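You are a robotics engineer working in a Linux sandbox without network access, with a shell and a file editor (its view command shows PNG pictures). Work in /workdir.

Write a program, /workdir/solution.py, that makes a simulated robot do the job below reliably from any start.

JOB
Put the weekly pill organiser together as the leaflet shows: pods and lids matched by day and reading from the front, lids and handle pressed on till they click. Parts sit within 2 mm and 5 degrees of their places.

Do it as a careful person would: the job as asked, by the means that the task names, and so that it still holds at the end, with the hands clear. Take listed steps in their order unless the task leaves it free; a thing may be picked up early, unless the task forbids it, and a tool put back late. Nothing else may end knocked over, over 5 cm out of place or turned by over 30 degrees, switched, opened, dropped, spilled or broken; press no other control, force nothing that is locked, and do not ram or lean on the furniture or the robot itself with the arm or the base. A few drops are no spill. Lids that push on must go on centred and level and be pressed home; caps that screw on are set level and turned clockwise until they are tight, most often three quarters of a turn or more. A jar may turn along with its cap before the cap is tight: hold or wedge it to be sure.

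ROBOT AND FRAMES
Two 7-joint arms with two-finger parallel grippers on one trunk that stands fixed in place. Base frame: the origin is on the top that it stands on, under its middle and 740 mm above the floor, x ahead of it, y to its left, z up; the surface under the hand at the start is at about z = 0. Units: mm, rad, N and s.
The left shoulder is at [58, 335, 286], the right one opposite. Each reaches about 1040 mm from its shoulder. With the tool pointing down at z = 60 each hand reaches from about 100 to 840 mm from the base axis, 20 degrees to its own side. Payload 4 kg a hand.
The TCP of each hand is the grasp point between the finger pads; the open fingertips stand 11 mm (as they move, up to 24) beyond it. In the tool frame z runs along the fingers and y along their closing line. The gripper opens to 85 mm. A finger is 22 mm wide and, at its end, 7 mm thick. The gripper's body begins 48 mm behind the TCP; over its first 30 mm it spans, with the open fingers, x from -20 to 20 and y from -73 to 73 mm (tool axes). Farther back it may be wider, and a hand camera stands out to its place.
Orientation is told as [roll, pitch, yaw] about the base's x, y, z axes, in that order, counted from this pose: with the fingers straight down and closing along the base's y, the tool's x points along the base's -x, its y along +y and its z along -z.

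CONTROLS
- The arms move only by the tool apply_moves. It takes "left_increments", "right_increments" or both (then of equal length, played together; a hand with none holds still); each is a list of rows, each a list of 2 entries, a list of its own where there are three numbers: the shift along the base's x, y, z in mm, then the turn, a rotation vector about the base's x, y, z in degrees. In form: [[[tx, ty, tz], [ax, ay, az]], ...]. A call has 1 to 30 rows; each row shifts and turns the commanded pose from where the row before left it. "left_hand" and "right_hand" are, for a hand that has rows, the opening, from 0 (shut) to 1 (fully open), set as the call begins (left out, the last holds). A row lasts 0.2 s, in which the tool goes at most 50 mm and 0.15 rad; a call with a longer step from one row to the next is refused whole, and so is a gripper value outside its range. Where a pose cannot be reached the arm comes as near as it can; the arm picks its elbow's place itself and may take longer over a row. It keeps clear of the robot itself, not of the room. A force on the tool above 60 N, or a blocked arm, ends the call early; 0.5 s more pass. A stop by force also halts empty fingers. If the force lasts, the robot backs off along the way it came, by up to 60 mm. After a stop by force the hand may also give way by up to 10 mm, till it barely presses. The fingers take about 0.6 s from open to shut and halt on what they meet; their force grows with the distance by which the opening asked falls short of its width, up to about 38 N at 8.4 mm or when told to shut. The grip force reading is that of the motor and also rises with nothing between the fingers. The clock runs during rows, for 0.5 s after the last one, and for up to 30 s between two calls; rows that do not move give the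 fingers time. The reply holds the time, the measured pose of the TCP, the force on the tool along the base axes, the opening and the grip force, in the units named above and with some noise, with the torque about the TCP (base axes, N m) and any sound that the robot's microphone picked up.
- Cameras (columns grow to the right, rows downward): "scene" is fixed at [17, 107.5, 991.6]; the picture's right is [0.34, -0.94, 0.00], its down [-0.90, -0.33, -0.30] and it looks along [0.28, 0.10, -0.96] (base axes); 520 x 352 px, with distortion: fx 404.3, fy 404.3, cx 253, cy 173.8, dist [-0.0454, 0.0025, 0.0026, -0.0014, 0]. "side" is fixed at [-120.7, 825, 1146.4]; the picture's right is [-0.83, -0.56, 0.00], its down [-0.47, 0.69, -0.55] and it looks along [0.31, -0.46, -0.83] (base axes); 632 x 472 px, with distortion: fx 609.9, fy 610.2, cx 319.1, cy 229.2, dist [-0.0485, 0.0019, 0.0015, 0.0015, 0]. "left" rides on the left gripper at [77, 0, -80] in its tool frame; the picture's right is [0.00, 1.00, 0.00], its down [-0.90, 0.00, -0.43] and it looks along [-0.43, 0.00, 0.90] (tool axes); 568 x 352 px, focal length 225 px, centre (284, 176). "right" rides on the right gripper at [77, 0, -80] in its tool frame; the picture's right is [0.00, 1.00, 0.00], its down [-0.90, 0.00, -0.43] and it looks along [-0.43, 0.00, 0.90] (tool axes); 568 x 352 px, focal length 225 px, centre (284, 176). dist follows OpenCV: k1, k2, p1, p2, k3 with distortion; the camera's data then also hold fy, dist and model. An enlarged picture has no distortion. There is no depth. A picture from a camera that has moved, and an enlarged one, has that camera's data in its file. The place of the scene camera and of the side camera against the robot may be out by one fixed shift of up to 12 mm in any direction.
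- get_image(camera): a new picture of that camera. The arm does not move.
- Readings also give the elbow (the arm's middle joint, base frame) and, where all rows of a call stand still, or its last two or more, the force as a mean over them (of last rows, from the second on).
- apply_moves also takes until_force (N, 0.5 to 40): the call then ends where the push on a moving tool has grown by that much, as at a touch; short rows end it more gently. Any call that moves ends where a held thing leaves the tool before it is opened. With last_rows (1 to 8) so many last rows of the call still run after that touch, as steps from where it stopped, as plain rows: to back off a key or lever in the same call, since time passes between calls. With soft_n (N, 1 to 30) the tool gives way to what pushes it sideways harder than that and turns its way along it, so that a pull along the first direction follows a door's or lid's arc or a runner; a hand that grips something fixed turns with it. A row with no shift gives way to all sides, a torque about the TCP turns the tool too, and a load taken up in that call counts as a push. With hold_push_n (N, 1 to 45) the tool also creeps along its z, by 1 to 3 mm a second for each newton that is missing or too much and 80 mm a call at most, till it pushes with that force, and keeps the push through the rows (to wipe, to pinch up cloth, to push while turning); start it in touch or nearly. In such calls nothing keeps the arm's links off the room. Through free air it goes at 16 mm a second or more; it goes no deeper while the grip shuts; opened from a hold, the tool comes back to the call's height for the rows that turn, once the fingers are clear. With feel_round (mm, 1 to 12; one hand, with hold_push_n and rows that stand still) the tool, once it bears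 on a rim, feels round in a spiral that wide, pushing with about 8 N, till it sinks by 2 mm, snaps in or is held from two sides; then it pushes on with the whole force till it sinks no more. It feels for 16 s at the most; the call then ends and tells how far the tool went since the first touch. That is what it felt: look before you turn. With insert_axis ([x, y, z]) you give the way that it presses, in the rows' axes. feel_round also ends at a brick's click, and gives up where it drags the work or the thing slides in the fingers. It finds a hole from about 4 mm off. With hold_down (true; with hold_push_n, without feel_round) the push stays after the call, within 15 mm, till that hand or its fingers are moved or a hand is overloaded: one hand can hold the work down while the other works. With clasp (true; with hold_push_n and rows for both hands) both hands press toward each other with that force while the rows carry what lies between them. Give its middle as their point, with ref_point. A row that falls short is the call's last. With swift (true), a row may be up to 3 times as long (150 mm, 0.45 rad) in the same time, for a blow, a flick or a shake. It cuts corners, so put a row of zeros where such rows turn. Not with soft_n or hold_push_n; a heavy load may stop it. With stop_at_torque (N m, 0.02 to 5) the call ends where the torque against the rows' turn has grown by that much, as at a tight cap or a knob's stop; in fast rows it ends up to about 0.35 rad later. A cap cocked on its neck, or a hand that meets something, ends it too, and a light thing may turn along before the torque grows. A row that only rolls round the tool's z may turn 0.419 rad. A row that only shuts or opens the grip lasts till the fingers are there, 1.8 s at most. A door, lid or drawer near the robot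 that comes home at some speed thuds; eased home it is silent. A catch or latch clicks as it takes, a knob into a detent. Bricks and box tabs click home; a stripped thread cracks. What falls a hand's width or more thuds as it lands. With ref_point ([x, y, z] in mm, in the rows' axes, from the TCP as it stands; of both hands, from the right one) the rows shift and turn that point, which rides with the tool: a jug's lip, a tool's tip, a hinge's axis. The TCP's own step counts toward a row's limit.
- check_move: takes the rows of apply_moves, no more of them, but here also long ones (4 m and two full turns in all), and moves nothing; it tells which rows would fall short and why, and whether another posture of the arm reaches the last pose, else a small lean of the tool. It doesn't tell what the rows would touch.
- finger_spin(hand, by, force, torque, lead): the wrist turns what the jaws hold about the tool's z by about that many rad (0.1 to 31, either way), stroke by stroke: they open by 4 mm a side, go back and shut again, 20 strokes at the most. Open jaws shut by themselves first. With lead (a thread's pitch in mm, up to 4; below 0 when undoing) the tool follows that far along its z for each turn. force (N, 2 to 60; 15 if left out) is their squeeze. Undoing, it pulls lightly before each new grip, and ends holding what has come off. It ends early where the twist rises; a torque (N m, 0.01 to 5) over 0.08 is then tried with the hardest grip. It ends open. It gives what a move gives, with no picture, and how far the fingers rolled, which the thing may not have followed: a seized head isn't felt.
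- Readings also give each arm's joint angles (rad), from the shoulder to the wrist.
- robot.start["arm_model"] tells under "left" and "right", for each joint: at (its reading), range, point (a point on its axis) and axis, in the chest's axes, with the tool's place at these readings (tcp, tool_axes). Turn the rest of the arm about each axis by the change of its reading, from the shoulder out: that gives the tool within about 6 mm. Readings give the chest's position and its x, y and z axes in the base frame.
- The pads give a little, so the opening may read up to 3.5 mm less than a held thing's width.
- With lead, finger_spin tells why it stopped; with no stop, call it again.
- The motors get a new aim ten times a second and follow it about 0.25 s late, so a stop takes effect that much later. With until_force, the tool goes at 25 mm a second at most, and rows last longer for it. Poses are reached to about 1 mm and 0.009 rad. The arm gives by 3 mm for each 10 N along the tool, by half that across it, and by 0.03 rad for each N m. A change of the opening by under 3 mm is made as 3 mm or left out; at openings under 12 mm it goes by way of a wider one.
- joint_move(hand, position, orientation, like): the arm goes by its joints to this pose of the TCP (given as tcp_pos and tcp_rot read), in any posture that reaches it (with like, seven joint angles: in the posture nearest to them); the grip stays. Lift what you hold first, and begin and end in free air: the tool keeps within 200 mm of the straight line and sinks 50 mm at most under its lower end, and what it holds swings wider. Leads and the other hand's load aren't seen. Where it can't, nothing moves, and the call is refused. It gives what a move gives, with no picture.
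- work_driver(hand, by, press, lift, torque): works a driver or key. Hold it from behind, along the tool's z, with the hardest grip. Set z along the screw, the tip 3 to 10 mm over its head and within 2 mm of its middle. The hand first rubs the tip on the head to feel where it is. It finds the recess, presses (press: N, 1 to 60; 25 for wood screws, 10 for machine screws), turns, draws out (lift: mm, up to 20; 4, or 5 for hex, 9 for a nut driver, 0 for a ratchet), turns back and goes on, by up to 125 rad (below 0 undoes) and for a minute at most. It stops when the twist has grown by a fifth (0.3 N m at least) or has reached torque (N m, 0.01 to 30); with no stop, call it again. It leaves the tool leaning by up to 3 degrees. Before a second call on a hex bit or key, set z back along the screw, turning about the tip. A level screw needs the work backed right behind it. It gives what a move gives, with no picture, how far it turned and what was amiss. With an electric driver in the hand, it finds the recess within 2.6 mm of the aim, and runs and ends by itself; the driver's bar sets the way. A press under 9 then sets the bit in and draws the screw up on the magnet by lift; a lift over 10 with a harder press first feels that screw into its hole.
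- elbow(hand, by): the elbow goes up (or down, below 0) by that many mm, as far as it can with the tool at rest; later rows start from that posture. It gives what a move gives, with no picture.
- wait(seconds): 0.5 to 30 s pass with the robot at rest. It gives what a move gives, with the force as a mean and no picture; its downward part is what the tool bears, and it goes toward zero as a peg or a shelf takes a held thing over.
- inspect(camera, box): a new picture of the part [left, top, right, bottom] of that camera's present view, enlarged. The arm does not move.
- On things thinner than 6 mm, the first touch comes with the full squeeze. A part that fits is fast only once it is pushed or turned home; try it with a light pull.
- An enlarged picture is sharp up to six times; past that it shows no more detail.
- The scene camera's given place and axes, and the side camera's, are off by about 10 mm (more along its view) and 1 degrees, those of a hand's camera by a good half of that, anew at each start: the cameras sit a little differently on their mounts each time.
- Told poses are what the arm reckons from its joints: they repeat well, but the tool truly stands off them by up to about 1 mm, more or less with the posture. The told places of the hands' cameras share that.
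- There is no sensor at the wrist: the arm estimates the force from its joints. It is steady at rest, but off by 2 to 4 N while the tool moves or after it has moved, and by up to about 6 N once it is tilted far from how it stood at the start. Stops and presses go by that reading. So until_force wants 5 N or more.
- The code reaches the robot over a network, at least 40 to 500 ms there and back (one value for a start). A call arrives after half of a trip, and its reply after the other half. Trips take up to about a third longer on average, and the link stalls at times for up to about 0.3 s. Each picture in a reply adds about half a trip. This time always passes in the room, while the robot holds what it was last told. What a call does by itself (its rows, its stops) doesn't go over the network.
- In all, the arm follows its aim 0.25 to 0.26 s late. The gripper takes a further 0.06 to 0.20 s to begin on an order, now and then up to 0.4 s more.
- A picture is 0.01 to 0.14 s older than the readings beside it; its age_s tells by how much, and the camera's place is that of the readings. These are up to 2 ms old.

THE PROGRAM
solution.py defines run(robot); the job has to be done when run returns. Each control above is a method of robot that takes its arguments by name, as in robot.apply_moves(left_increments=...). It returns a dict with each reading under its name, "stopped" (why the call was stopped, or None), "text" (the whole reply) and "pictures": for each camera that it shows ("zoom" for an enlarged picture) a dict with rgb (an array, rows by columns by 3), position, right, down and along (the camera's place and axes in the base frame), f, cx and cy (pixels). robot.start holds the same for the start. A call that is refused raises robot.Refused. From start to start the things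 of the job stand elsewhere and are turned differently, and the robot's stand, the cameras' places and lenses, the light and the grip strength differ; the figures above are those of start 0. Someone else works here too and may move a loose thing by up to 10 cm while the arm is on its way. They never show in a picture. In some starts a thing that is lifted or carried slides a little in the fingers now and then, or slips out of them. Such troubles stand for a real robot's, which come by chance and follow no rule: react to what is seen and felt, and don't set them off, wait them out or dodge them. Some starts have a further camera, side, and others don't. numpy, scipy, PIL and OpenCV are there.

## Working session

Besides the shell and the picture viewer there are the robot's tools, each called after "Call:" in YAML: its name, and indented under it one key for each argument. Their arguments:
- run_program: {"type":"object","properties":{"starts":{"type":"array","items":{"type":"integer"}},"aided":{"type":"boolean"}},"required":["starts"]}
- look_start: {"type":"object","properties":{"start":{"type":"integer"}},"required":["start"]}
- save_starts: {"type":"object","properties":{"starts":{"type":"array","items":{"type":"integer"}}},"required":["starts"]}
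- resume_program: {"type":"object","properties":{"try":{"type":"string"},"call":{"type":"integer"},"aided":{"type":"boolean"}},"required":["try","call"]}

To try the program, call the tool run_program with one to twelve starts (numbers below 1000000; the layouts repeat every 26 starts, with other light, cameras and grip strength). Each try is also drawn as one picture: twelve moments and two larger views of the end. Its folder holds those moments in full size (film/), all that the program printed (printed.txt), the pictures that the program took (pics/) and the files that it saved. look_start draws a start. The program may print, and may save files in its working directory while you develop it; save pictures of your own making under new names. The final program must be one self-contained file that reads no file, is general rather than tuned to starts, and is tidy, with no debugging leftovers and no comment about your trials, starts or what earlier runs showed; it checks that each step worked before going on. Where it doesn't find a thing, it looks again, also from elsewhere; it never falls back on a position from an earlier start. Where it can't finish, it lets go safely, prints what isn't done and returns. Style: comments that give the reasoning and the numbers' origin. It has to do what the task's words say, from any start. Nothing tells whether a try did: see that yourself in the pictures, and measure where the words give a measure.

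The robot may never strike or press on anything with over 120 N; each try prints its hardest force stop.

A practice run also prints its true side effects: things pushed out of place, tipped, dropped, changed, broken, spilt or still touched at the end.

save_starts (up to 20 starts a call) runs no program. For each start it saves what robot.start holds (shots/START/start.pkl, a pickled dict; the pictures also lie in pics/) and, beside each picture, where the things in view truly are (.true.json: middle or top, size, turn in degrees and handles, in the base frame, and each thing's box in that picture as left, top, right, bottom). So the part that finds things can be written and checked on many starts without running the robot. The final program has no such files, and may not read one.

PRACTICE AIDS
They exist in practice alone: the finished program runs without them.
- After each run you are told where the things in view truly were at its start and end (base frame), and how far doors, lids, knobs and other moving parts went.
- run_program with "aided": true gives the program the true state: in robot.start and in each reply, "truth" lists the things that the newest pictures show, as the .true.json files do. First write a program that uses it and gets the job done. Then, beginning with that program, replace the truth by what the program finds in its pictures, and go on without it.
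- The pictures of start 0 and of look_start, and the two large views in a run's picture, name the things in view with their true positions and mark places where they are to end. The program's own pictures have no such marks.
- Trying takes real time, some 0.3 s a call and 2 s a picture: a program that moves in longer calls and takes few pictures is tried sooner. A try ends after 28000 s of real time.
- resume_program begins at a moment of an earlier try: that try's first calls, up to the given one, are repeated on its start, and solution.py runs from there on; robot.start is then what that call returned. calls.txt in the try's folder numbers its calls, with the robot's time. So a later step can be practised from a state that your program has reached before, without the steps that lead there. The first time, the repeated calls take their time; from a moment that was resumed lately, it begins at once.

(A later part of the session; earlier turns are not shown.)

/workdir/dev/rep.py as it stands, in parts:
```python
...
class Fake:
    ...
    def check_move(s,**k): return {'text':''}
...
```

```bash
cd /workdir; cmp solution.py runs/028_start171/solution.py && echo same; cp -r dev/src dev/src_029; ls runs/028_start171; cat runs/028_start171/printed.txt; awk '{print $3, $4}' runs/028_start171/calls.txt | sed 's/(.*//' | sort | uniq -c | sort -rn | head; head -c 1500 runs/028_start171/calls.txt
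```

```text
same
calls.txt
film
film.png
pics
printed.txt
solution.py
MON pod: no grip on the MON pod is free
MON pod: no grip on the MON pod is free
MON pod: no grip on the MON pod is free
MON pod: no grip on the MON pod is free
Stopped: no grip on the MON pod is free. Not in place: MON pod, TUE pod, WED pod, THU pod, FRI pod, SAT pod, SUN pod, MON lid, TUE lid, WED lid, THU lid, FRI lid, SAT lid, SUN lid, handle
  10004 s check_move
    122 s apply_moves
     85 s joint_move
     22 s get_image
      5 s elbow
      4 s inspect
1 1.0 s check_move
2 5.0 s apply_moves
3 8.9 s joint_move
4 9.1 s check_move
5 15.6 s apply_moves
6 16.4 s apply_moves
7 16.4 s get_image
8 16.9 s check_move
9 18.7 s apply_moves
10 18.9 s get_image
11 19.3 s check_move
12 22.0 s apply_moves
13 22.1 s get_image
14 22.4 s check_move
15 24.7 s apply_moves
16 24.8 s get_image
17 25.2 s check_move
18 30.8 s apply_moves
19 32.4 s elbow
20 36.9 s joint_move
21 37.0 s check_move
22 38.6 s apply_moves
23 38.6 s get_image
24 39.0 s check_move
25 41.9 s apply_moves
26 42.0 s get_image
27 42.4 s check_move
28 44.9 s apply_moves
29 45.0 s get_image
30 45.5 s check_move
31 47.8 s apply_moves
32 47.9 s get_image
33 50.5 s check_move
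34 52.5 s apply_moves
35 52.5 s get_image
36 52.8 s check_move
37 57.2 s apply_moves
38 57.2 s get_image
39 57.5 s check_move
40 60.8 s apply_moves
41 60.9 s get_image
42 60.9 s get_image
43 63.4 s check_move
44 67.3 s apply_moves
45 72.2 s joint_move
46 72.6 s check_move
47 79.9 s apply_moves
48 82.2 s apply_moves
49 85.7 s elbow
50 85.8 s get_image
51 86.2 s check_move
52 86.2 s check_move
53 93.0 s apply_moves
54 94.6 s elbow
55 94.7 s check_move
56 96.0 s apply_moves
57 96.1 s get_image
58 96.3 s check_move
59 100.4 s apply_moves
60 100.4 s get_image
61 100.5 s get_image
62 112.2 s check_move
63 113.3 s apply_moves
64 113.4 s inspect
65 113.5 s inspect
66 113.7 s check_move
67 115.0 s apply_moves
68 115.1 s get_image
69 115.4 s check_move
70 118.8 s apply_moves
71 120.7 s elbow
72 120.7 s get_image
73 121.5# notes
```

View /workdir/runs/028_start171/film.png

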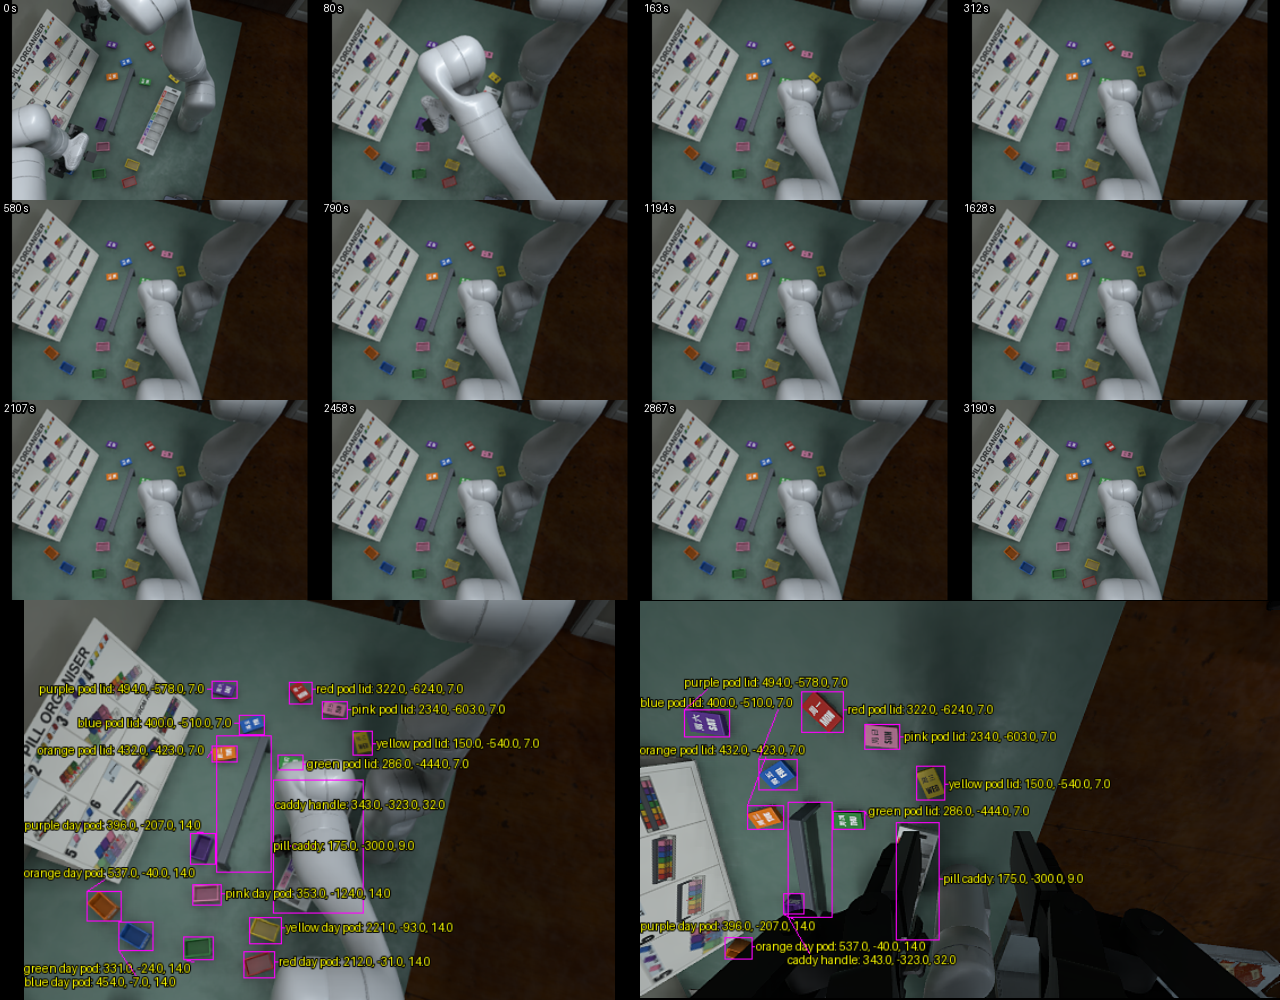

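View /workdir/runs/028_start131/film.png

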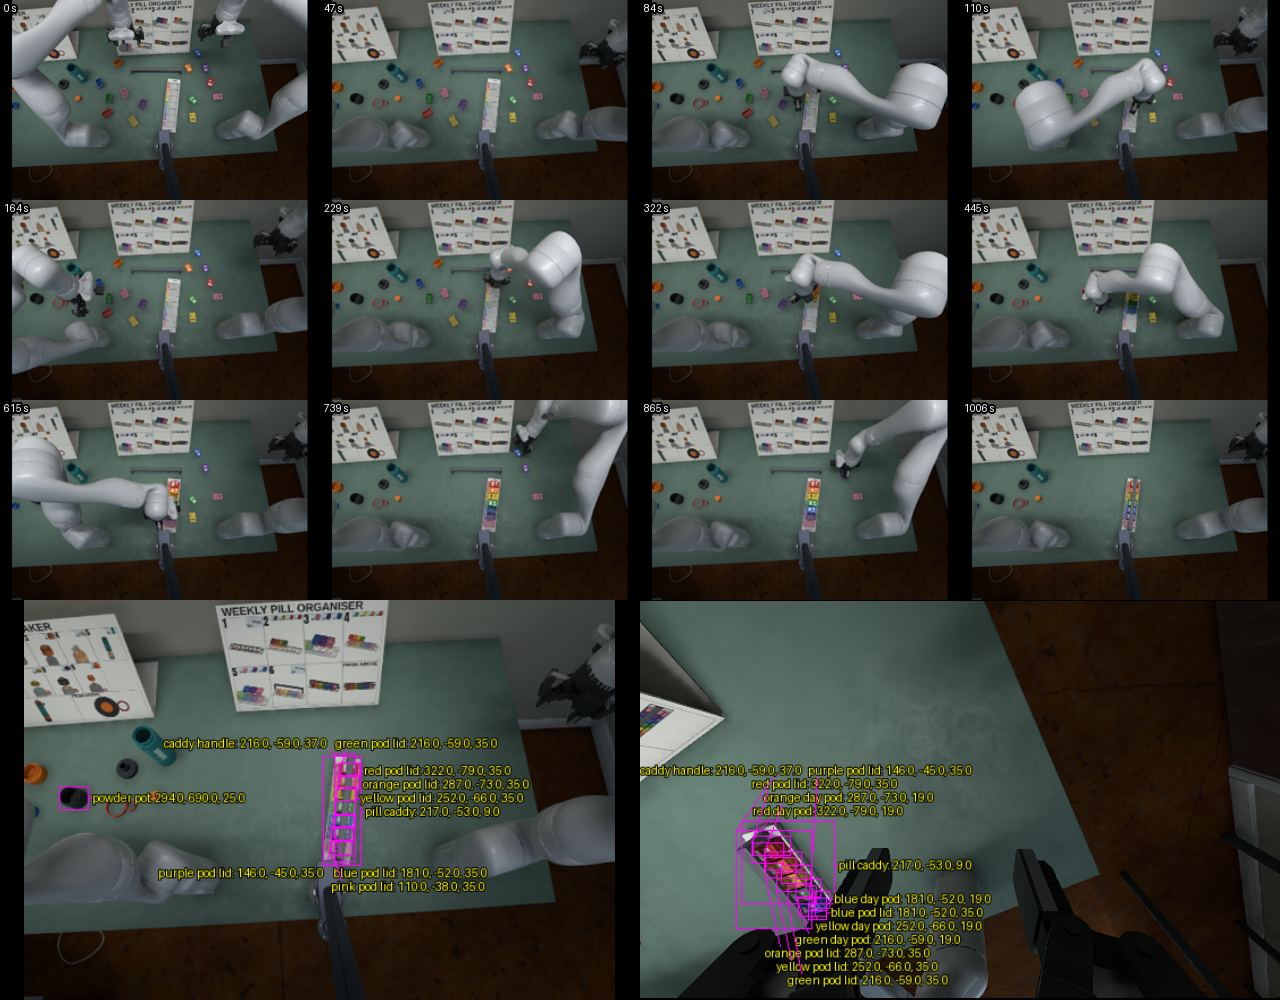

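```bash
cd /workdir; awk '{k=$4; if (k==p) {n++} else {if (p) print first, t, p, n; p=k; n=1; first=$1; t=$2}} END {print first,t,p,n}' runs/028_start171/calls.txt | sed -n 55,130p; ls runs/028_start171/pics | tail -20; ls runs/028_start171/film; cat dev/build.sh; cat dev/debug.py
```

```text
59 100.4 apply_moves 1
60 100.4 get_image 2
62 112.2 check_move 1
63 113.3 apply_moves 1
64 113.4 inspect 2
66 113.7 check_move 1
67 115.0 apply_moves 1
68 115.1 get_image 1
69 115.4 check_move 1
70 118.8 apply_moves 1
71 120.7 elbow 1
72 120.7 get_image 1
73 121.5 check_move 147
220 177.1 apply_moves 1
221 177.1 get_image 1
222 177.4 check_move 1
223 182.6 apply_moves 1
224 182.7 get_image 1
225 183.0 check_move 1
226 187.2 apply_moves 1
227 189.5 elbow 1
228 189.5 get_image 1
229 192.6 check_move 1
230 195.5 apply_moves 1
231 195.6 inspect 1
232 195.9 check_move 100
332 214.8 apply_moves 1
333 215.7 check_move 93
426 248.9 apply_moves 1
427 250.6 joint_move 1
428 251.9 check_move 93
521 284.8 apply_moves 1
522 284.9 check_move 1
523 287.9 apply_moves 1
524 287.9 get_image 1
525 289.3 apply_moves 4
529 293.8 check_move 1
530 296.0 apply_moves 1
531 296.0 inspect 1
532 297.5 apply_moves 5
537 302.9 check_move 30
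567 310.1 apply_moves 1
568 311.8 joint_move 1
569 312.1 check_move 95
664 343.0 apply_moves 1
665 344.7 joint_move 1
666 345.1 check_move 134
800 380.2 apply_moves 1
801 381.9 joint_move 1
802 382.6 check_move 137
939 420.6 apply_moves 1
940 422.3 joint_move 1
941 423.2 check_move 136
1077 464.1 apply_moves 1
1078 465.8 joint_move 1
1079 467.2 check_move 126
1205 505.7 apply_moves 1
1206 507.4 joint_move 1
1207 508.4 check_move 113
1320 541.7 apply_moves 1
1321 543.4 joint_move 1
1322 544.0 check_move 112
1434 579.9 apply_moves 1
1435 581.6 joint_move 1
1436 582.5 check_move 102
1538 614.7 apply_moves 1
1539 616.4 joint_move 1
1540 617.1 check_move 102
1642 648.7 apply_moves 1
1643 650.4 joint_move 1
1644 650.8 check_move 104
1748 682.4 apply_moves 1
1749 684.1 joint_move 1
1750 684.6 check_move 101
1851 714.9 apply_moves 1
1852 716.7 joint_move 1
079_zoom.json
079_zoom.png
080_zoom.json
080_zoom.png
083_left.json
083_left.png
088_left.json
088_left.png
244_right.json
244_right.png
248_right.json
248_right.png
252_right.json
252_right.png
256_zoom.json
256_zoom.png
556_right.json
556_right.png
564_zoom.json
564_zoom.png
00_0s.png
01_80s.png
02_163s.png
03_312s.png
04_580s.png
05_790s.png
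06_1194s.png
07_1628s.png
08_2107s.png
09_2458s.png
10_2867s.png
11_3190s.png
#!/bin/bash
# lib: only dev/lib.py; final: clean solution; default: with debug hooks
cd /workdir; cat dev/src/*.py > dev/lib.py; python3 -c "import ast;ast.parse(open('dev/lib.py').read())" || exit 1
case "$1" in lib) ;; final) cp dev/lib.py solution.py;; *) cat dev/lib.py dev/debug.py | sed "s/^DROP = 0/DROP = ${1:-0}/" > solution.py;; esac


# ---- practice only
import pickle as _pk, traceback as _tb, time as _time
_run = run
_LOG = []
class _Rec:
    def __init__(s, r): s.r = r; s.start = r.start; s.Refused = r.Refused; s.n = 0
    def __getattr__(s, k):
        f = getattr(s.r, k)
        def g(**a):
            s.n += 1
            try: o = f(**a)
            except s.Refused as e:
                print('REFUSED', s.n, k, e); _LOG.append((k, a, None)); raise
            q = dict(o); q['pictures'] = {c: {x: y for x, y in p.items() if x != 'rgb'} for c, p in (o.get('pictures') or {}).items()}
            _LOG.append((k, a, q))
            for l in o['text'].split('\n'):
                if (l.startswith('heard') and 'snap' not in l) or (k == 'apply_moves' and ('out of reach' in l or (l.startswith('stopped') and 'as was asked' not in l and 'it sank and' not in l))): print('  !', s.n, l[:200])
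            return o
        return g
_EV = []
_fit = fit
_SC = [0]
def fit(*a, **k):
    _SC[0] = _fit(*a, **k); return _SC[0]
_track = Job.track
def _tr(self, part, views, sizes=STANDING, *a, **k):
    b = part.pose
    snap = [(t.kind, t.day, t.pose) for t in self.things()]
    ok = _track(self, part, views, sizes, *a, **k)
    d = inverse(b @ frame(part.middle)) @ part.pose @ frame(part.middle)
    _EV.append(dict(n=self.robot.n, kind=part.kind, day=part.day, sizes=sizes, ok=ok, score=_SC[0], before=b, after=part.pose, things=snap,
                    views=[(v.n, v.camera.error, v.camera.white, v.fingers) for v in views]))
    if not ok and sizes not in (SLID, TWISTED): print('   track', self.robot.n, part.name, False, round(_SC[0], 2))
    return ok
Job.track = _tr
_ml = Job.measure_load
def _mld(self, arm, view):
    part = arm.load; b = part.pose; ok = _ml(self, arm, view)
    d = inverse(b @ frame(part.middle)) @ part.pose @ frame(part.middle)
    if not ok or abs(d[:3, 3]).max() > 1.2 or abs(rotvec_of(d)).max() > 2.5 * DEG: print('   track', self.robot.n, part.name, 'SLID', ok, 0, d[:3, 3].round(2), (rotvec_of(d) / DEG).round(2))
    return ok
Job.measure_load = _mld
_look = Arm.look
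def _lk(self, *a, **k):
    v = _look(self, *a, **k); v.n = self.robot.n; return v
Arm.look = _lk
_ff = find_fallen
_FF = []
def find_fallen(part, centre, views, things):
    a, T = _ff(part, centre, views, things)
    name = 'red orange yellow green blue purple pink'.split()[part.day] + (' day pod' if part.kind == 'pod' else ' pod lid')
    tr = [t for _, _, o in _LOG[-12:] if o for t in (o.get('truth') or []) if isinstance(t, dict) and t.get('name') == name]
    _FF.append(dict(kind=part.kind, day=part.day, centre=centre, views=[v.n for v in views], things=[(t.kind, t.day, t.pose) for t in things], pose=T, score=a, truth=tr[-1:]))
    print('   fallen', views[-1].n, part.name, round(a, 2), apply(T, part.middle).round(0), 'up', T[2, :3].round(2), [(t['centre'], t['tilt']) for t in tr[-1:]])
    return a, T
DROP = 0
_rng = np.random.default_rng()
_travel = Job.travel
_N = {}
def _tv(self, arm, goal):
    p = arm.load
    if p and _rng.random() < DROP * {'handle': .5, 'lid': 1, 'pod': .3, 'caddy': 0}[p.kind] and not _N.get(p.name):
        _N[p.name] = 1
        for _ in range(20):
            g = shifted(goal, np.r_[_rng.normal(size=2) * _rng.choice([4, 10, 20]), _rng.uniform(0, 30)]) @ frame(PADS, turn(Y * _rng.normal() * .6 * (p.kind != 'handle') + Z * _rng.normal() * .4)) @ frame(-PADS)
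            if self.go_to_first(arm, [g]):
                arm.load = None; p.lose(); arm.set_opening(70); raise Trouble('DROPPED for practice')
    _travel(self, arm, goal)
Job.travel = _tv
_np = Job.next_plan
def _npl(self, part):
    p = _np(self, part); print(p.part.name, p.arm.name, p.grip.width, round(p.grip.cost), p.spot is not None and p.spot[:2, 3], p.arm.readings["t"]); return p
Job.next_plan = _npl
_G = [None]
_lu = Job.line_up
def _lup(self, arm):
    _G[0] = None; g = _lu(self, arm); _G[0] = g, arm.load, arm.snaps; return g
Job.line_up = _lup
def _rep(arm, what):
    g, p, s = _G[0]; print('   ' + what, p.name, round(arm.pose[2, 3] - g[2, 3], 2), arm.snaps - s, (arm.pose - g)[:2, 3].round(2))
_lo = Arm.lower
def _low(self, goal):
    o = _lo(self, goal)
    if _G[0] and self.load is _G[0][1] and gap(goal, _G[0][0])[0] < 4: _rep(self, 'touch')
    return o
Arm.lower = _low
_pr = Arm.press
def _prs(self, f, **k):
    if DROP > .01 and self.load and f > 20 and not k and _rng.random() < (.6 if f > 30 else .15):
        self.snaps += 1; _N['pop'] = 1; print('FAKE POP'); return
    if DROP == 1e-9 and self.load and self.load.kind == 'lid' and not k and not _N.get(('weak', self.load.name), 0) >= 2:
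        _N['weak', self.load.name] = _N.get(('weak', self.load.name), 0) + 1; f = 10
    elif DROP == 1e-9 and k: f = 10
    _pr(self, f, **k); _rep(self, 'felt' if k else 'pressed')
Arm.press = _prs
_rl = Job.release
def _rel(self, arm, c):
    _rl(self, arm, c); arm.snaps -= _N.pop('pop', 0)
Job.release = _rel
_sv = Job.survey
_X = {}
def _s(self):
    _sv(self)
    _X.update(taken=np.packbits(self.room.taken), poses=[(t.kind, t.day, t.pose) for t in self.things()], cams={a.name: (a.camera.error, a.camera.white, a.camera.table) for a in self.arms})
    print('survey', self.robot.n, self.arms[0].readings['t'], 'missing', [p.name for p in self.parts if p.local is None])
Job.survey = _s
def run(robot):
    r = _Rec(robot); t = _time.process_time()
    try: _run(r)
    except Exception: print(_tb.format_exc())
    import collections
    print('END', dict(collections.Counter(k for k, _, _ in _LOG)), 'cpu', round(_time.process_time() - t))
    st = dict(robot.start); st['pictures'] = {c: {x: y for x, y in p.items() if x != 'rgb'} for c, p in st['pictures'].items()}
    _pk.dump(dict(start=st, log=_LOG, ev=_EV, ff=_FF, **_X), open('log.pkl', 'wb'))
    print('\n' * 2500)
```

```bash
cd /workdir
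cat > solution.py <<'EOF'
import numpy as np
def run(robot):
    print(robot.start["text"][:1500])
    r = robot.wait(seconds=0.5)
    print(r["text"][:1500])
    def chk(name, rows):
        try:
            t = robot.check_move(left_increments=rows)["text"]
        except robot.Refused as e:
            t = "REFUSED " + str(e)
        print("==", name, t[:500])
    o=[0,0,0]
    chk("still", [[o,o]])
    for h in (5,20,50,100,150,250):
        chk(f"up{h}", [[[0,0,h],o]])
    for d in ((0,30,0),(0,100,0),(30,0,0),(-30,0,0),(0,-30,0),(30,30,30),(30,100,100)):
        chk(f"{d}", [[list(d),o]])
    for a in (10,-10):
        chk(f"yaw{a}", [[o,[0,0,a]]])
EOF
```

```text
(no output)
```

Call:
resume_program:
  try: "028_start171"
  call: 72

```text
start 171: the program ran to its end; ended at 123 s after 17 calls; force stops 0; side effects: none; picture: runs/029_start171/film.png
truly, at the start (base frame, mm): pill caddy middle [175.0, -300.0, 9.0], turned 83.0 degrees; red day pod middle [212.0, -31.0, 14.0], turned -55.0 degrees; orange day pod middle [537.0, -40.0, 14.0], turned -111.0 degrees; yellow day pod middle [221.0, -93.0, 14.0], turned -92.0 degrees; green day pod middle [331.0, -24.0, 14.0], turned -66.0 degrees; blue day pod middle [454.0, -7.0, 14.0], turned -100.0 degrees; purple day pod middle [396.0, -207.0, 14.0], turned 0.0 degrees; pink day pod middle [353.0, -124.0, 14.0], turned -70.0 degrees; red pod lid middle [322.0, -624.0, 7.0], turned -129.0 degrees; orange pod lid middle [432.0, -423.0, 7.0], turned -64.0 degrees; yellow pod lid middle [168.0, -500.0, 7.0], turned -115.0 degrees; green pod lid middle [286.0, -444.0, 7.0], turned -83.0 degrees; blue pod lid middle [400.0, -510.0, 7.0], turned -51.0 degrees; purple pod lid middle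 [494.0, -578.0, 7.0], turned -88.0 degrees; pink pod lid middle [234.0, -603.0, 7.0], turned -85.0 degrees; caddy handle middle [343.0, -323.0, 32.0], turned -88.0 degrees
truly, at the end (base frame, mm): pill caddy middle [175.0, -300.0, 9.0], turned 83.0 degrees; red day pod middle [212.0, -31.0, 14.0], turned -55.0 degrees; orange day pod middle [537.0, -40.0, 14.0], turned -111.0 degrees; yellow day pod middle [221.0, -93.0, 14.0], turned -92.0 degrees; green day pod middle [331.0, -24.0, 14.0], turned -66.0 degrees; blue day pod middle [454.0, -7.0, 14.0], turned -100.0 degrees; purple day pod middle [396.0, -207.0, 14.0], turned 0.0 degrees; pink day pod middle [353.0, -124.0, 14.0], turned -70.0 degrees; red pod lid middle [322.0, -624.0, 7.0], turned -129.0 degrees; orange pod lid middle [432.0, -423.0, 7.0], turned -64.0 degrees; yellow pod lid middle [168.0, -500.0, 7.0], turned -115.0 degrees; green pod lid middle [286.0, -444.0, 7.0], turned -83.0 degrees; blue pod lid middle [400.0, -510.0, 7.0], turned -51.0 degrees; purple pod lid middle [494.0, -578.0, 7.0], turned -88.0 degrees; pink pod lid middle [234.0, -603.0, 7.0], turned -85.0 degrees; caddy handle middle [343.0, -323.0, 32.0], turned -88.0 degrees
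taken
t: 121.8
left_tcp_pos: [176.4, -260.6, 75.0]
left_tcp_rot: [0.0, 0.004, 2.093]
left_force: [-0.4, 1.2, 0.5]
left_mean force: [-0.31, 1.11, 0.5]
left_ft_torque: [-0.25, 0.03, -0.01]
left_width: 85.2
left_finger_force: 0.0
left_joint angles: [-1.686, -0.915, -2.896, 1.199, -0.223, 1.051, -0.141]
left_elbow: [81.0, -3.9, 541.0]
right_tcp_pos: [114.8, -635.1, 329.4]
right_tcp_rot: [0.0, -0.007, 1.739]
right_force: [-0.4, -0.6, 0.1]
right_mean force: [-0.33, -0.62, 0.04]
right_ft_torque: [0.23, -0.11, -0.01]
right_width: 85.2
right_finger_force: 0.0
right_joint angles: [-1.127, 0.005, 0.272, 1.784, -0.002, 1.36, -0.002]
right_elbow: [55.9, -336.1, 706.9]
chest position: [0.1, -0.1, 285.9]
chest axes: [[1.0, 0.0, 0.0], [0.0, 1.0, 0.0], [0.0, 0.0, 1.0]]
== still every row is in reach
== up5 every row is in reach
== up20 every row is in reach
== up50 every row is in reach
== up100 every row is in reach
== up150 left hand would fall short: row 1 (row 1: the arm would meet the other arm; short by 30.0 mm and 0.0 rad; no clear posture reaches the last pose from here; it does with the tool turned by [-0.244, 0.07, 0.0] rad about the base axes)
== up250 left hand would fall short: row 1 (row 1: the arm would meet the other arm; short by 130.0 mm and 0.0 rad; another posture of the arm reaches the last pose)
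== (0, 30, 0) every row is in reach
== (0, 100, 0) every row is in reach
== (30, 0, 0) every row is in reach
== (-30, 0, 0) left hand would fall short: row 1 (row 1: the arm would meet the robot's body; short by 25.0 mm and 0.0 rad; no clear posture reaches the last pose from here; it does with the tool turned by [-0.506, 0.14, 0.0] rad about the base axes)
== (0, -30, 0) left hand would fall short: row 1 (row 1: the arm would meet the robot's body; short by 21.0 mm and 0.0 rad; no clear posture reaches the last pose from here; it does with the tool turned by [-0.14, 0.227, 0.0] rad about the base axes)
== (30, 30, 30) every row is in reach
== (30, 100, 100) every row is in reach
== yaw10 every row is in reach
== yaw-10 every row is in reach
```

```bash
cd /workdir; (cd dev; ./build.sh); awk '{k=$4; if (k==p) {n++} else {if (p) printf "%s %s %s %s | ", first, t, p, n; p=k; n=1; first=$1; t=$2}}' runs/028_start133/calls.txt | sed 's/apply_moves/mv/g; s/check_move/ck/g; s/get_image/img/g' | cut -c800-4200; for d in runs/02[1358]_start*; do echo -n "$(basename $d | sed 's/_start/:/')=$(grep -c check_move $d/calls.txt) "; done
```

```text
4 94.1 ck 1 | 55 97.6 mv 1 | 56 97.7 img 3 | 59 111.4 ck 1 | 60 118.0 mv 2 | 62 119.9 img 1 | 63 120.7 ck 1 | 64 124.5 mv 1 | 65 124.6 inspect 2 | 67 125.3 ck 1 | 68 127.6 mv 1 | 69 127.7 img 1 | 70 128.2 ck 1 | 71 132.5 mv 1 | 72 132.7 img 1 | 73 133.1 ck 1 | 74 136.6 mv 1 | 75 136.7 img 1 | 76 141.0 ck 1 | 77 147.7 mv 2 | 79 156.3 elbow 1 | 80 160.7 joint_move 1 | 81 161.0 ck 1 | 82 164.9 mv 1 | 83 165.1 img 1 | 84 165.5 ck 1 | 85 168.9 mv 1 | 86 169.1 img 1 | 87 169.7 ck 1 | 88 173.2 mv 1 | 89 175.2 elbow 1 | 90 175.3 img 1 | 91 178.5 ck 1 | 92 182.9 mv 1 | 93 183.1 inspect 1 | 94 183.7 ck 3 | 97 188.7 mv 1 | 98 191.7 joint_move 1 | 99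 191.9 ck 2 | 101 194.3 mv 1 | 102 194.5 ck 2 | 104 196.5 mv 1 | 105 196.7 ck 1 | 106 201.8 mv 1 | 107 202.0 img 1 | 108 203.4 mv 5 | 113 209.3 ck 24 | 137 217.0 mv 1 | 138 217.2 inspect 1 | 139 218.9 mv 7 | 146 228.3 ck 2 | 148 230.3 mv 1 | 149 231.3 ck 11 | 160 236.2 mv 1 | 161 236.5 ck 1 | 162 239.9 mv 1 | 163 240.2 img 1 | 164 241.6 mv 4 | 168 246.7 ck 1 | 169 249.4 mv 1 | 170 249.5 img 1 | 171 249.8 inspect 1 | 172 251.9 mv 4 | 176 257.3 ck 1 | 177 259.3 mv 1 | 178 259.5 img 1 | 179 259.8 inspect 1 | 180 260.4 ck 1 | 181 265.9 mv 1 | 182 266.1 inspect 1 | 183 266.6 ck 2 | 185 273.4 mv 1 | 186 273.6 ck 4 | 190 276.2 mv 1 | 191 276.4 ck 2 | 193 277.5 mv 2 | 195 279.4 ck 1 | 196 282.9 mv 1 | 197 283.0 img 1 | 198 284.4 mv 4 | 202 289.6 ck 1 | 203 291.6 mv 1 | 204 291.8 inspect 1 | 205 293.6 mv 5 | 210 299.5 ck 1 | 211 303.2 mv 1 | 212 303.4 ck 2 | 214 304.5 mv 1 | 215 304.7 ck 1 | 216 309.4 mv 1 | 217 309.5 img 1 | 218 310.9 mv 4 | 222 316.3 ck 1 | 223 318.9 mv 1 | 224 319.1 img 1 | 225 319.4 inspect 1 | 226 321.3 mv 4 | 230 326.7 ck 1 | 231 328.6 mv 1 | 232 328.7 img 1 | 233 329.1 inspect 1 | 234 329.5 ck 1 | 235 330.8 mv 1 | 236 330.9 inspect 1 | 237 331.5 ck 5 | 242 335.3 mv 1 | 243 336.2 ck 1 | 244 342.9 mv 2 | 246 347.9 elbow 1 | 247 348.1 img 1 | 248 349.5 mv 4 | 252 355.2 ck 1 | 253 361.9 mv 2 | 255 363.9 inspect 1 | 256 365.6 mv 5 | 261 371.7 ck 2 | 263 372.7 mv 1 | 264 372.9 ck 1 | 265 374.6 mv 1 | 266 374.8 img 1 | 267 376.2 mv 4 | 271 381.5 ck 1 | 272 384.3 mv 1 | 273 384.5 img 1 | 274 384.8 inspect 1 | 275 386.7 mv 5 | 280 393.3 ck 1 | 281 395.1 mv 1 | 282 395.3 img 1 | 283 395.6 inspect 1 | 284 396.1 ck 1 | 285 398.9 mv 1 | 286 399.1 inspect 1 | 287 399.5 ck 3 | 290 404.8 mv 1 | 291 409.2 joint_move 1 | 292 409.4 ck 3 | 295 411.4 mv 1 | 296 411.7 ck 2 | 298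 413.0 mv 2 | 300 414.2 ck 1 | 301 418.5 mv 1 | 302 418.7 img 1 | 303 420.1 mv 4 | 307 425.2 ck 1 | 308 427.9 mv 1 | 309 428.1 inspect 1 | 310 429.8 mv 5 | 315 435.9 ck 1 | 316 442.7 mv 2 | 318 444.1 ck 2 | 320 445.2 mv 1 | 321 445.4 ck 1 | 322 450.9 mv 1 | 323 451.1 img 1 | 324 452.5 mv 4 | 328 457.9 ck 1 | 329 461.5 mv 1 | 330 461.7 img 1 | 331 461.9 inspect 1 | 332 463.9 mv 4 | 336 469.4 ck 1 | 337 471.3 mv 1 | 338 471.5 img 1 | 339 471.8 inspect 1 | 340 472.3 ck 1 | 341 475.8 mv 1 | 342 475.9 inspect 1 | 343 476.5 ck 1 | 344 482.6 mv 1 | 345 482.8 ck 2 | 347 483.9 mv 1 | 348 484.2 ck 1 | 349 490.2 mv 1 | 350 490.4 img 1 | 351 491.6 mv 2 | 353 492.8 img 1 | 354 493.3 ck 1 | 355 494.8 mv 1 | 356 495.0 img 1 | 357 495.4 ck 1 | 358 498.9 mv 1 | 359 499.1 img 1 | 360 499.7 ck 1 | 361 501.6 mv 1 | 362 501.8 inspect 1 | 363 502.1 ck 1 | 364 504.8 mv 1 | 365 505.0 inspect 1 | 366 505.4 ck 1 | 367 508.4 mv 1 | 368 508.6 inspect 1 | 369 509.1 ck
021:100=122 021:101=163 021:103=142 021:80=143 021:81=182 021:84=181 021:87=148 021:88=122 021:91=160 021:92=184 021:93=179 021:97=133 023:104=167 023:105=113 023:108=142 023:109=152 023:110=183 023:111=111 023:112=132 023:115=132 023:116=127 023:119=170 023:120=124 023:121=140 025:106=132 025:107=178 025:113=125 025:118=186 025:122=127 025:123=139 025:124=183 025:125=176 025:128=123 025:136=173 025:145=162 025:162=171 028:130=172 028:131=124 028:133=211 028:135=132 028:138=116 028:140=122 028:144=156 028:147=150 028:150=232 028:153=136 028:171=10004 028:188=181 
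```

Call:
run_program:
  starts: [133]
  aided: true

```text
start 133: the program ran to its end; ended at 964 s after 656 calls; force stops 0; side effects: none; picture: runs/030_start133/film.png
truly, at the start (base frame, mm): pill caddy middle [173.0, 118.0, 9.0], turned -4.0 degrees; red day pod middle [177.0, 358.0, 14.0], turned -79.0 degrees; orange day pod middle [443.0, 361.0, 14.0], turned -71.0 degrees; yellow day pod middle [71.0, 227.0, 14.0], turned -95.0 degrees; green day pod middle [274.0, 402.0, 14.0], turned 146.0 degrees; blue day pod middle [352.0, 392.0, 14.0], turned -86.0 degrees; purple day pod middle [315.0, 238.0, 14.0], turned -95.0 degrees; pink day pod middle [311.0, 293.0, 14.0], turned -82.0 degrees; red pod lid middle [289.0, -213.0, 7.0], turned -85.0 degrees; orange pod lid middle [262.0, -31.0, 7.0], turned -110.0 degrees; yellow pod lid middle [119.0, -38.0, 7.0], turned -118.0 degrees; green pod lid middle [345.0, -48.0, 7.0], turned -119.0 degrees; blue pod lid middle [351.0, -117.0, 7.0], turned -84.0 degrees; purple pod lid middle [429.0, -187.0, 7.0], turned -125.0 degrees; pink pod lid middle [140.0, -210.0, 7.0], turned -57.0 degrees; caddy handle middle [411.0, 77.0, 32.0], turned -93.0 degrees
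truly, at the end (base frame, mm): pill caddy middle [173.0, 117.0, 9.0], turned -2.0 degrees; red day pod middle [65.0, 127.0, 19.0], turned -2.0 degrees; orange day pod middle [101.0, 126.0, 19.0], turned -2.0 degrees; yellow day pod middle [137.0, 124.0, 19.0], turned -3.0 degrees; green day pod middle [173.0, 123.0, 19.0], turned -2.0 degrees; blue day pod middle [209.0, 121.0, 19.0], turned -2.0 degrees; purple day pod middle [245.0, 120.0, 19.0], turned -2.0 degrees; pink day pod middle [281.0, 118.0, 19.0], turned -2.0 degrees; red pod lid middle [65.0, 127.0, 35.0], turned -2.0 degrees; orange pod lid middle [101.0, 126.0, 35.0], turned -2.0 degrees; yellow pod lid middle [137.0, 124.0, 35.0], turned -3.0 degrees; green pod lid middle [173.0, 123.0, 35.0], turned -2.0 degrees; blue pod lid middle [209.0, 121.0, 35.0], turned -2.0 degrees; purple pod lid middle [245.0, 120.0, 35.0], turned -2.0 degrees; pink pod lid middle [281.0, 118.0, 35.0], turned -2.0 degrees; caddy handle middle [173.0, 123.0, 37.0], turned 178.0 degrees
```

```bash
cd /workdir; cat > solution.py <<'EOF'
import numpy as np
def run(robot):
    r = robot.wait(seconds=0.5)
    print({k: v for k, v in r.items() if "tcp" in k or "joint" in k or "elbow" in k})
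    def chk(name, rows):
        try:
            t = robot.check_move(right_increments=rows)["text"]
        except robot.Refused as e:
            t = "REFUSED " + str(e)
        print("==", name, t[:260])
    o=[0,0,0]
    chk("still", [[o,o]])
    for h in (20,100,250):
        chk(f"up{h}", [[[0,0,h],o]])
    for d in ((0,30,0),(30,0,0),(-30,0,0),(0,-30,0)):
        chk(f"{d}", [[list(d),o]])
    for a in (30,-30,90,-90):
        chk(f"yaw{a}", [[o,[0,0,a]]])
EOF
```

```text
(no output)
```

Call:
resume_program:
  try: "028_start133"
  call: 112

```text
start 133: the program ran to its end; ended at 212 s after 13 calls; force stops 0; side effects: week pod mon is still touched; picture: runs/031_start133/film.png
truly, at the start (base frame, mm): pill caddy middle [173.0, 118.0, 9.0], turned -4.0 degrees; red day pod middle [177.0, 358.0, 14.0], turned -79.0 degrees; orange day pod middle [443.0, 361.0, 14.0], turned -71.0 degrees; yellow day pod middle [71.0, 227.0, 14.0], turned -95.0 degrees; green day pod middle [274.0, 402.0, 14.0], turned 146.0 degrees; blue day pod middle [352.0, 392.0, 14.0], turned -86.0 degrees; purple day pod middle [315.0, 238.0, 14.0], turned -95.0 degrees; pink day pod middle [311.0, 293.0, 14.0], turned -82.0 degrees; red pod lid middle [289.0, -213.0, 7.0], turned -85.0 degrees; orange pod lid middle [262.0, -31.0, 7.0], turned -110.0 degrees; yellow pod lid middle [119.0, -38.0, 7.0], turned -118.0 degrees; green pod lid middle [345.0, -48.0, 7.0], turned -119.0 degrees; blue pod lid middle [351.0, -117.0, 7.0], turned -84.0 degrees; purple pod lid middle [429.0, -187.0, 7.0], turned -125.0 degrees; pink pod lid middle [140.0, -210.0, 7.0], turned -57.0 degrees; caddy handle middle [411.0, 77.0, 32.0], turned -93.0 degrees
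truly, at the end (base frame, mm): pill caddy middle [173.0, 118.0, 9.0], turned -4.0 degrees; red day pod middle [175.0, 359.0, 55.0], turned -79.0 degrees; orange day pod middle [443.0, 361.0, 14.0], turned -71.0 degrees; yellow day pod middle [71.0, 227.0, 14.0], turned -95.0 degrees; green day pod middle [274.0, 402.0, 14.0], turned 146.0 degrees; blue day pod middle [352.0, 392.0, 14.0], turned -86.0 degrees; purple day pod middle [315.0, 238.0, 14.0], turned -95.0 degrees; pink day pod middle [311.0, 293.0, 14.0], turned -82.0 degrees; red pod lid middle [289.0, -213.0, 7.0], turned -85.0 degrees; orange pod lid middle [262.0, -31.0, 7.0], turned -110.0 degrees; yellow pod lid middle [119.0, -38.0, 7.0], turned -118.0 degrees; green pod lid middle [345.0, -48.0, 7.0], turned -119.0 degrees; blue pod lid middle [351.0, -117.0, 7.0], turned -84.0 degrees; purple pod lid middle [429.0, -187.0, 7.0], turned -125.0 degrees; pink pod lid middle [140.0, -210.0, 7.0], turned -57.0 degrees; caddy handle middle [411.0, 77.0, 32.0], turned -93.0 degrees
{'left_tcp_pos': [114.0, 634.4, 330.0], 'left_tcp_rot': [0.0, 0.002, -1.747], 'left_joint angles': [-1.721, 0.014, -0.325, 1.773, 0.005, 1.354, 0.0], 'left_elbow': [54.0, 332.8, 706.9], 'right_tcp_pos': [175.8, 358.8, 79.6], 'right_tcp_rot': [-0.003, -0.002, -2.953], 'right_joint angles': [1.45, 1.176, 0.201, 0.585, -0.192, 1.389, -1.15], 'right_elbow': [112.0, 55.0, 447.0]}
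== still every row is in reach
== up20 every row is in reach
== up100 right hand would fall short: row 1 (row 1: the arm would meet the other arm; short by 25.0 mm and 0.0 rad; no clear posture reaches the last pose from here; it does with the tool turned by [0.506, 0.105, 0.0] rad about the base axes)
== up250 right hand would fall short: row 1 (row 1: the arm would meet the other arm; short by 175.0 mm and 0.0 rad; no clear posture reaches the last pose from here; it does with the tool turned by [0.506, 0.105, 0.0] rad about the base axes)
== (0, 30, 0) every row is in reach
== (30, 0, 0) every row is in reach
== (-30, 0, 0) right hand would fall short: row 1 (row 1: the arm would meet the robot's body; short by 24.0 mm and 0.0 rad; no clear posture reaches the last pose from here; it does with the tool turned by [0.297, 0.436, 0.0] rad about the base axes)
== (0, -30, 0) every row is in reach
== yaw30 every row is in reach
== yaw-30 every row is in reach
== yaw90 right hand would fall short: row 1 (row 1: the arm would meet the robot's body; short by 0.0 mm and 0.436 rad; no clear posture reaches the last pose from here; it does with the tool turned by [0.14, 0.209, 0.0] rad about the base axes)
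== yaw-90 right hand would fall short: row 1 (row 1: the arm would meet the robot's body; short by 0.0 mm and 0.524 rad; no clear posture reaches the last pose from here; it does with the tool turned by [0.14, 0.209, 0.0] rad about the base axes)
```

Call:
resume_program:
  try: "028_start133"
  call: 148

```text
start 133: the program ran to its end; ended at 234 s after 13 calls; force stops 0; side effects: none; picture: runs/032_start133/film.png
truly, at the start (base frame, mm): pill caddy middle [173.0, 118.0, 9.0], turned -4.0 degrees; red day pod middle [177.0, 358.0, 14.0], turned -79.0 degrees; orange day pod middle [443.0, 361.0, 14.0], turned -71.0 degrees; yellow day pod middle [71.0, 227.0, 14.0], turned -95.0 degrees; green day pod middle [274.0, 402.0, 14.0], turned 146.0 degrees; blue day pod middle [352.0, 392.0, 14.0], turned -86.0 degrees; purple day pod middle [315.0, 238.0, 14.0], turned -95.0 degrees; pink day pod middle [311.0, 293.0, 14.0], turned -82.0 degrees; red pod lid middle [289.0, -213.0, 7.0], turned -85.0 degrees; orange pod lid middle [262.0, -31.0, 7.0], turned -110.0 degrees; yellow pod lid middle [119.0, -38.0, 7.0], turned -118.0 degrees; green pod lid middle [345.0, -48.0, 7.0], turned -119.0 degrees; blue pod lid middle [351.0, -117.0, 7.0], turned -84.0 degrees; purple pod lid middle [429.0, -187.0, 7.0], turned -125.0 degrees; pink pod lid middle [140.0, -210.0, 7.0], turned -57.0 degrees; caddy handle middle [411.0, 77.0, 32.0], turned -93.0 degrees
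truly, at the end (base frame, mm): pill caddy middle [173.0, 118.0, 9.0], turned -4.0 degrees; red day pod middle [180.0, 329.0, 14.0], turned -60.0 degrees; orange day pod middle [443.0, 361.0, 14.0], turned -71.0 degrees; yellow day pod middle [71.0, 227.0, 14.0], turned -95.0 degrees; green day pod middle [274.0, 402.0, 14.0], turned 146.0 degrees; blue day pod middle [352.0, 392.0, 14.0], turned -86.0 degrees; purple day pod middle [315.0, 238.0, 14.0], turned -95.0 degrees; pink day pod middle [311.0, 293.0, 14.0], turned -82.0 degrees; red pod lid middle [289.0, -213.0, 7.0], turned -85.0 degrees; orange pod lid middle [262.0, -31.0, 7.0], turned -110.0 degrees; yellow pod lid middle [119.0, -38.0, 7.0], turned -118.0 degrees; green pod lid middle [345.0, -48.0, 7.0], turned -119.0 degrees; blue pod lid middle [351.0, -117.0, 7.0], turned -84.0 degrees; purple pod lid middle [429.0, -187.0, 7.0], turned -125.0 degrees; pink pod lid middle [140.0, -210.0, 7.0], turned -57.0 degrees; caddy handle middle [411.0, 77.0, 32.0], turned -93.0 degrees
{'left_tcp_pos': [114.0, 634.4, 330.0], 'left_tcp_rot': [0.0, 0.002, -1.747], 'left_joint angles': [-1.719, 0.014, -0.325, 1.773, 0.005, 1.354, 0.0], 'left_elbow': [54.0, 333.1, 707.0], 'right_tcp_pos': [180.4, 329.1, 113.5], 'right_tcp_rot': [-0.002, -0.002, -2.629], 'right_joint angles': [1.431, 1.045, 0.134, 0.764, -0.122, 1.337, -0.822], 'right_elbow': [116.0, 30.0, 496.0]}
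== still every row is in reach
== up20 every row is in reach
== up100 every row is in reach
== up250 right hand would fall short: row 1 (row 1: joint 4 at its end (1 is at the shoulder); short by 83.0 mm and 0.0 rad; no clear posture reaches the last pose from here; it does with the tool turned by [0.454, 0.262, 0.0] rad about the base axes)
== (0, 30, 0) every row is in reach
== (30, 0, 0) every row is in reach
== (-30, 0, 0) right hand would fall short: row 1 (row 1: the arm would meet the other arm; short by 23.0 mm and 0.0 rad; no clear posture reaches the last pose from here; it does with the tool turned by [0.227, 0.122, 0.0] rad about the base axes)
== (0, -30, 0) every row is in reach
== yaw30 every row is in reach
== yaw-30 every row is in reach
== yaw90 right hand would fall short: row 1 (row 1: the arm would meet the robot's body; short by 0.0 mm and 1.03 rad; no clear posture reaches the last pose from here; it does with the tool turned by [0.07, 0.244, 0.0] rad about the base axes)
== yaw-90 every row is in reach
```

```bash
cd /workdir/dev; ./build.sh final
```

```text
(no output)
```

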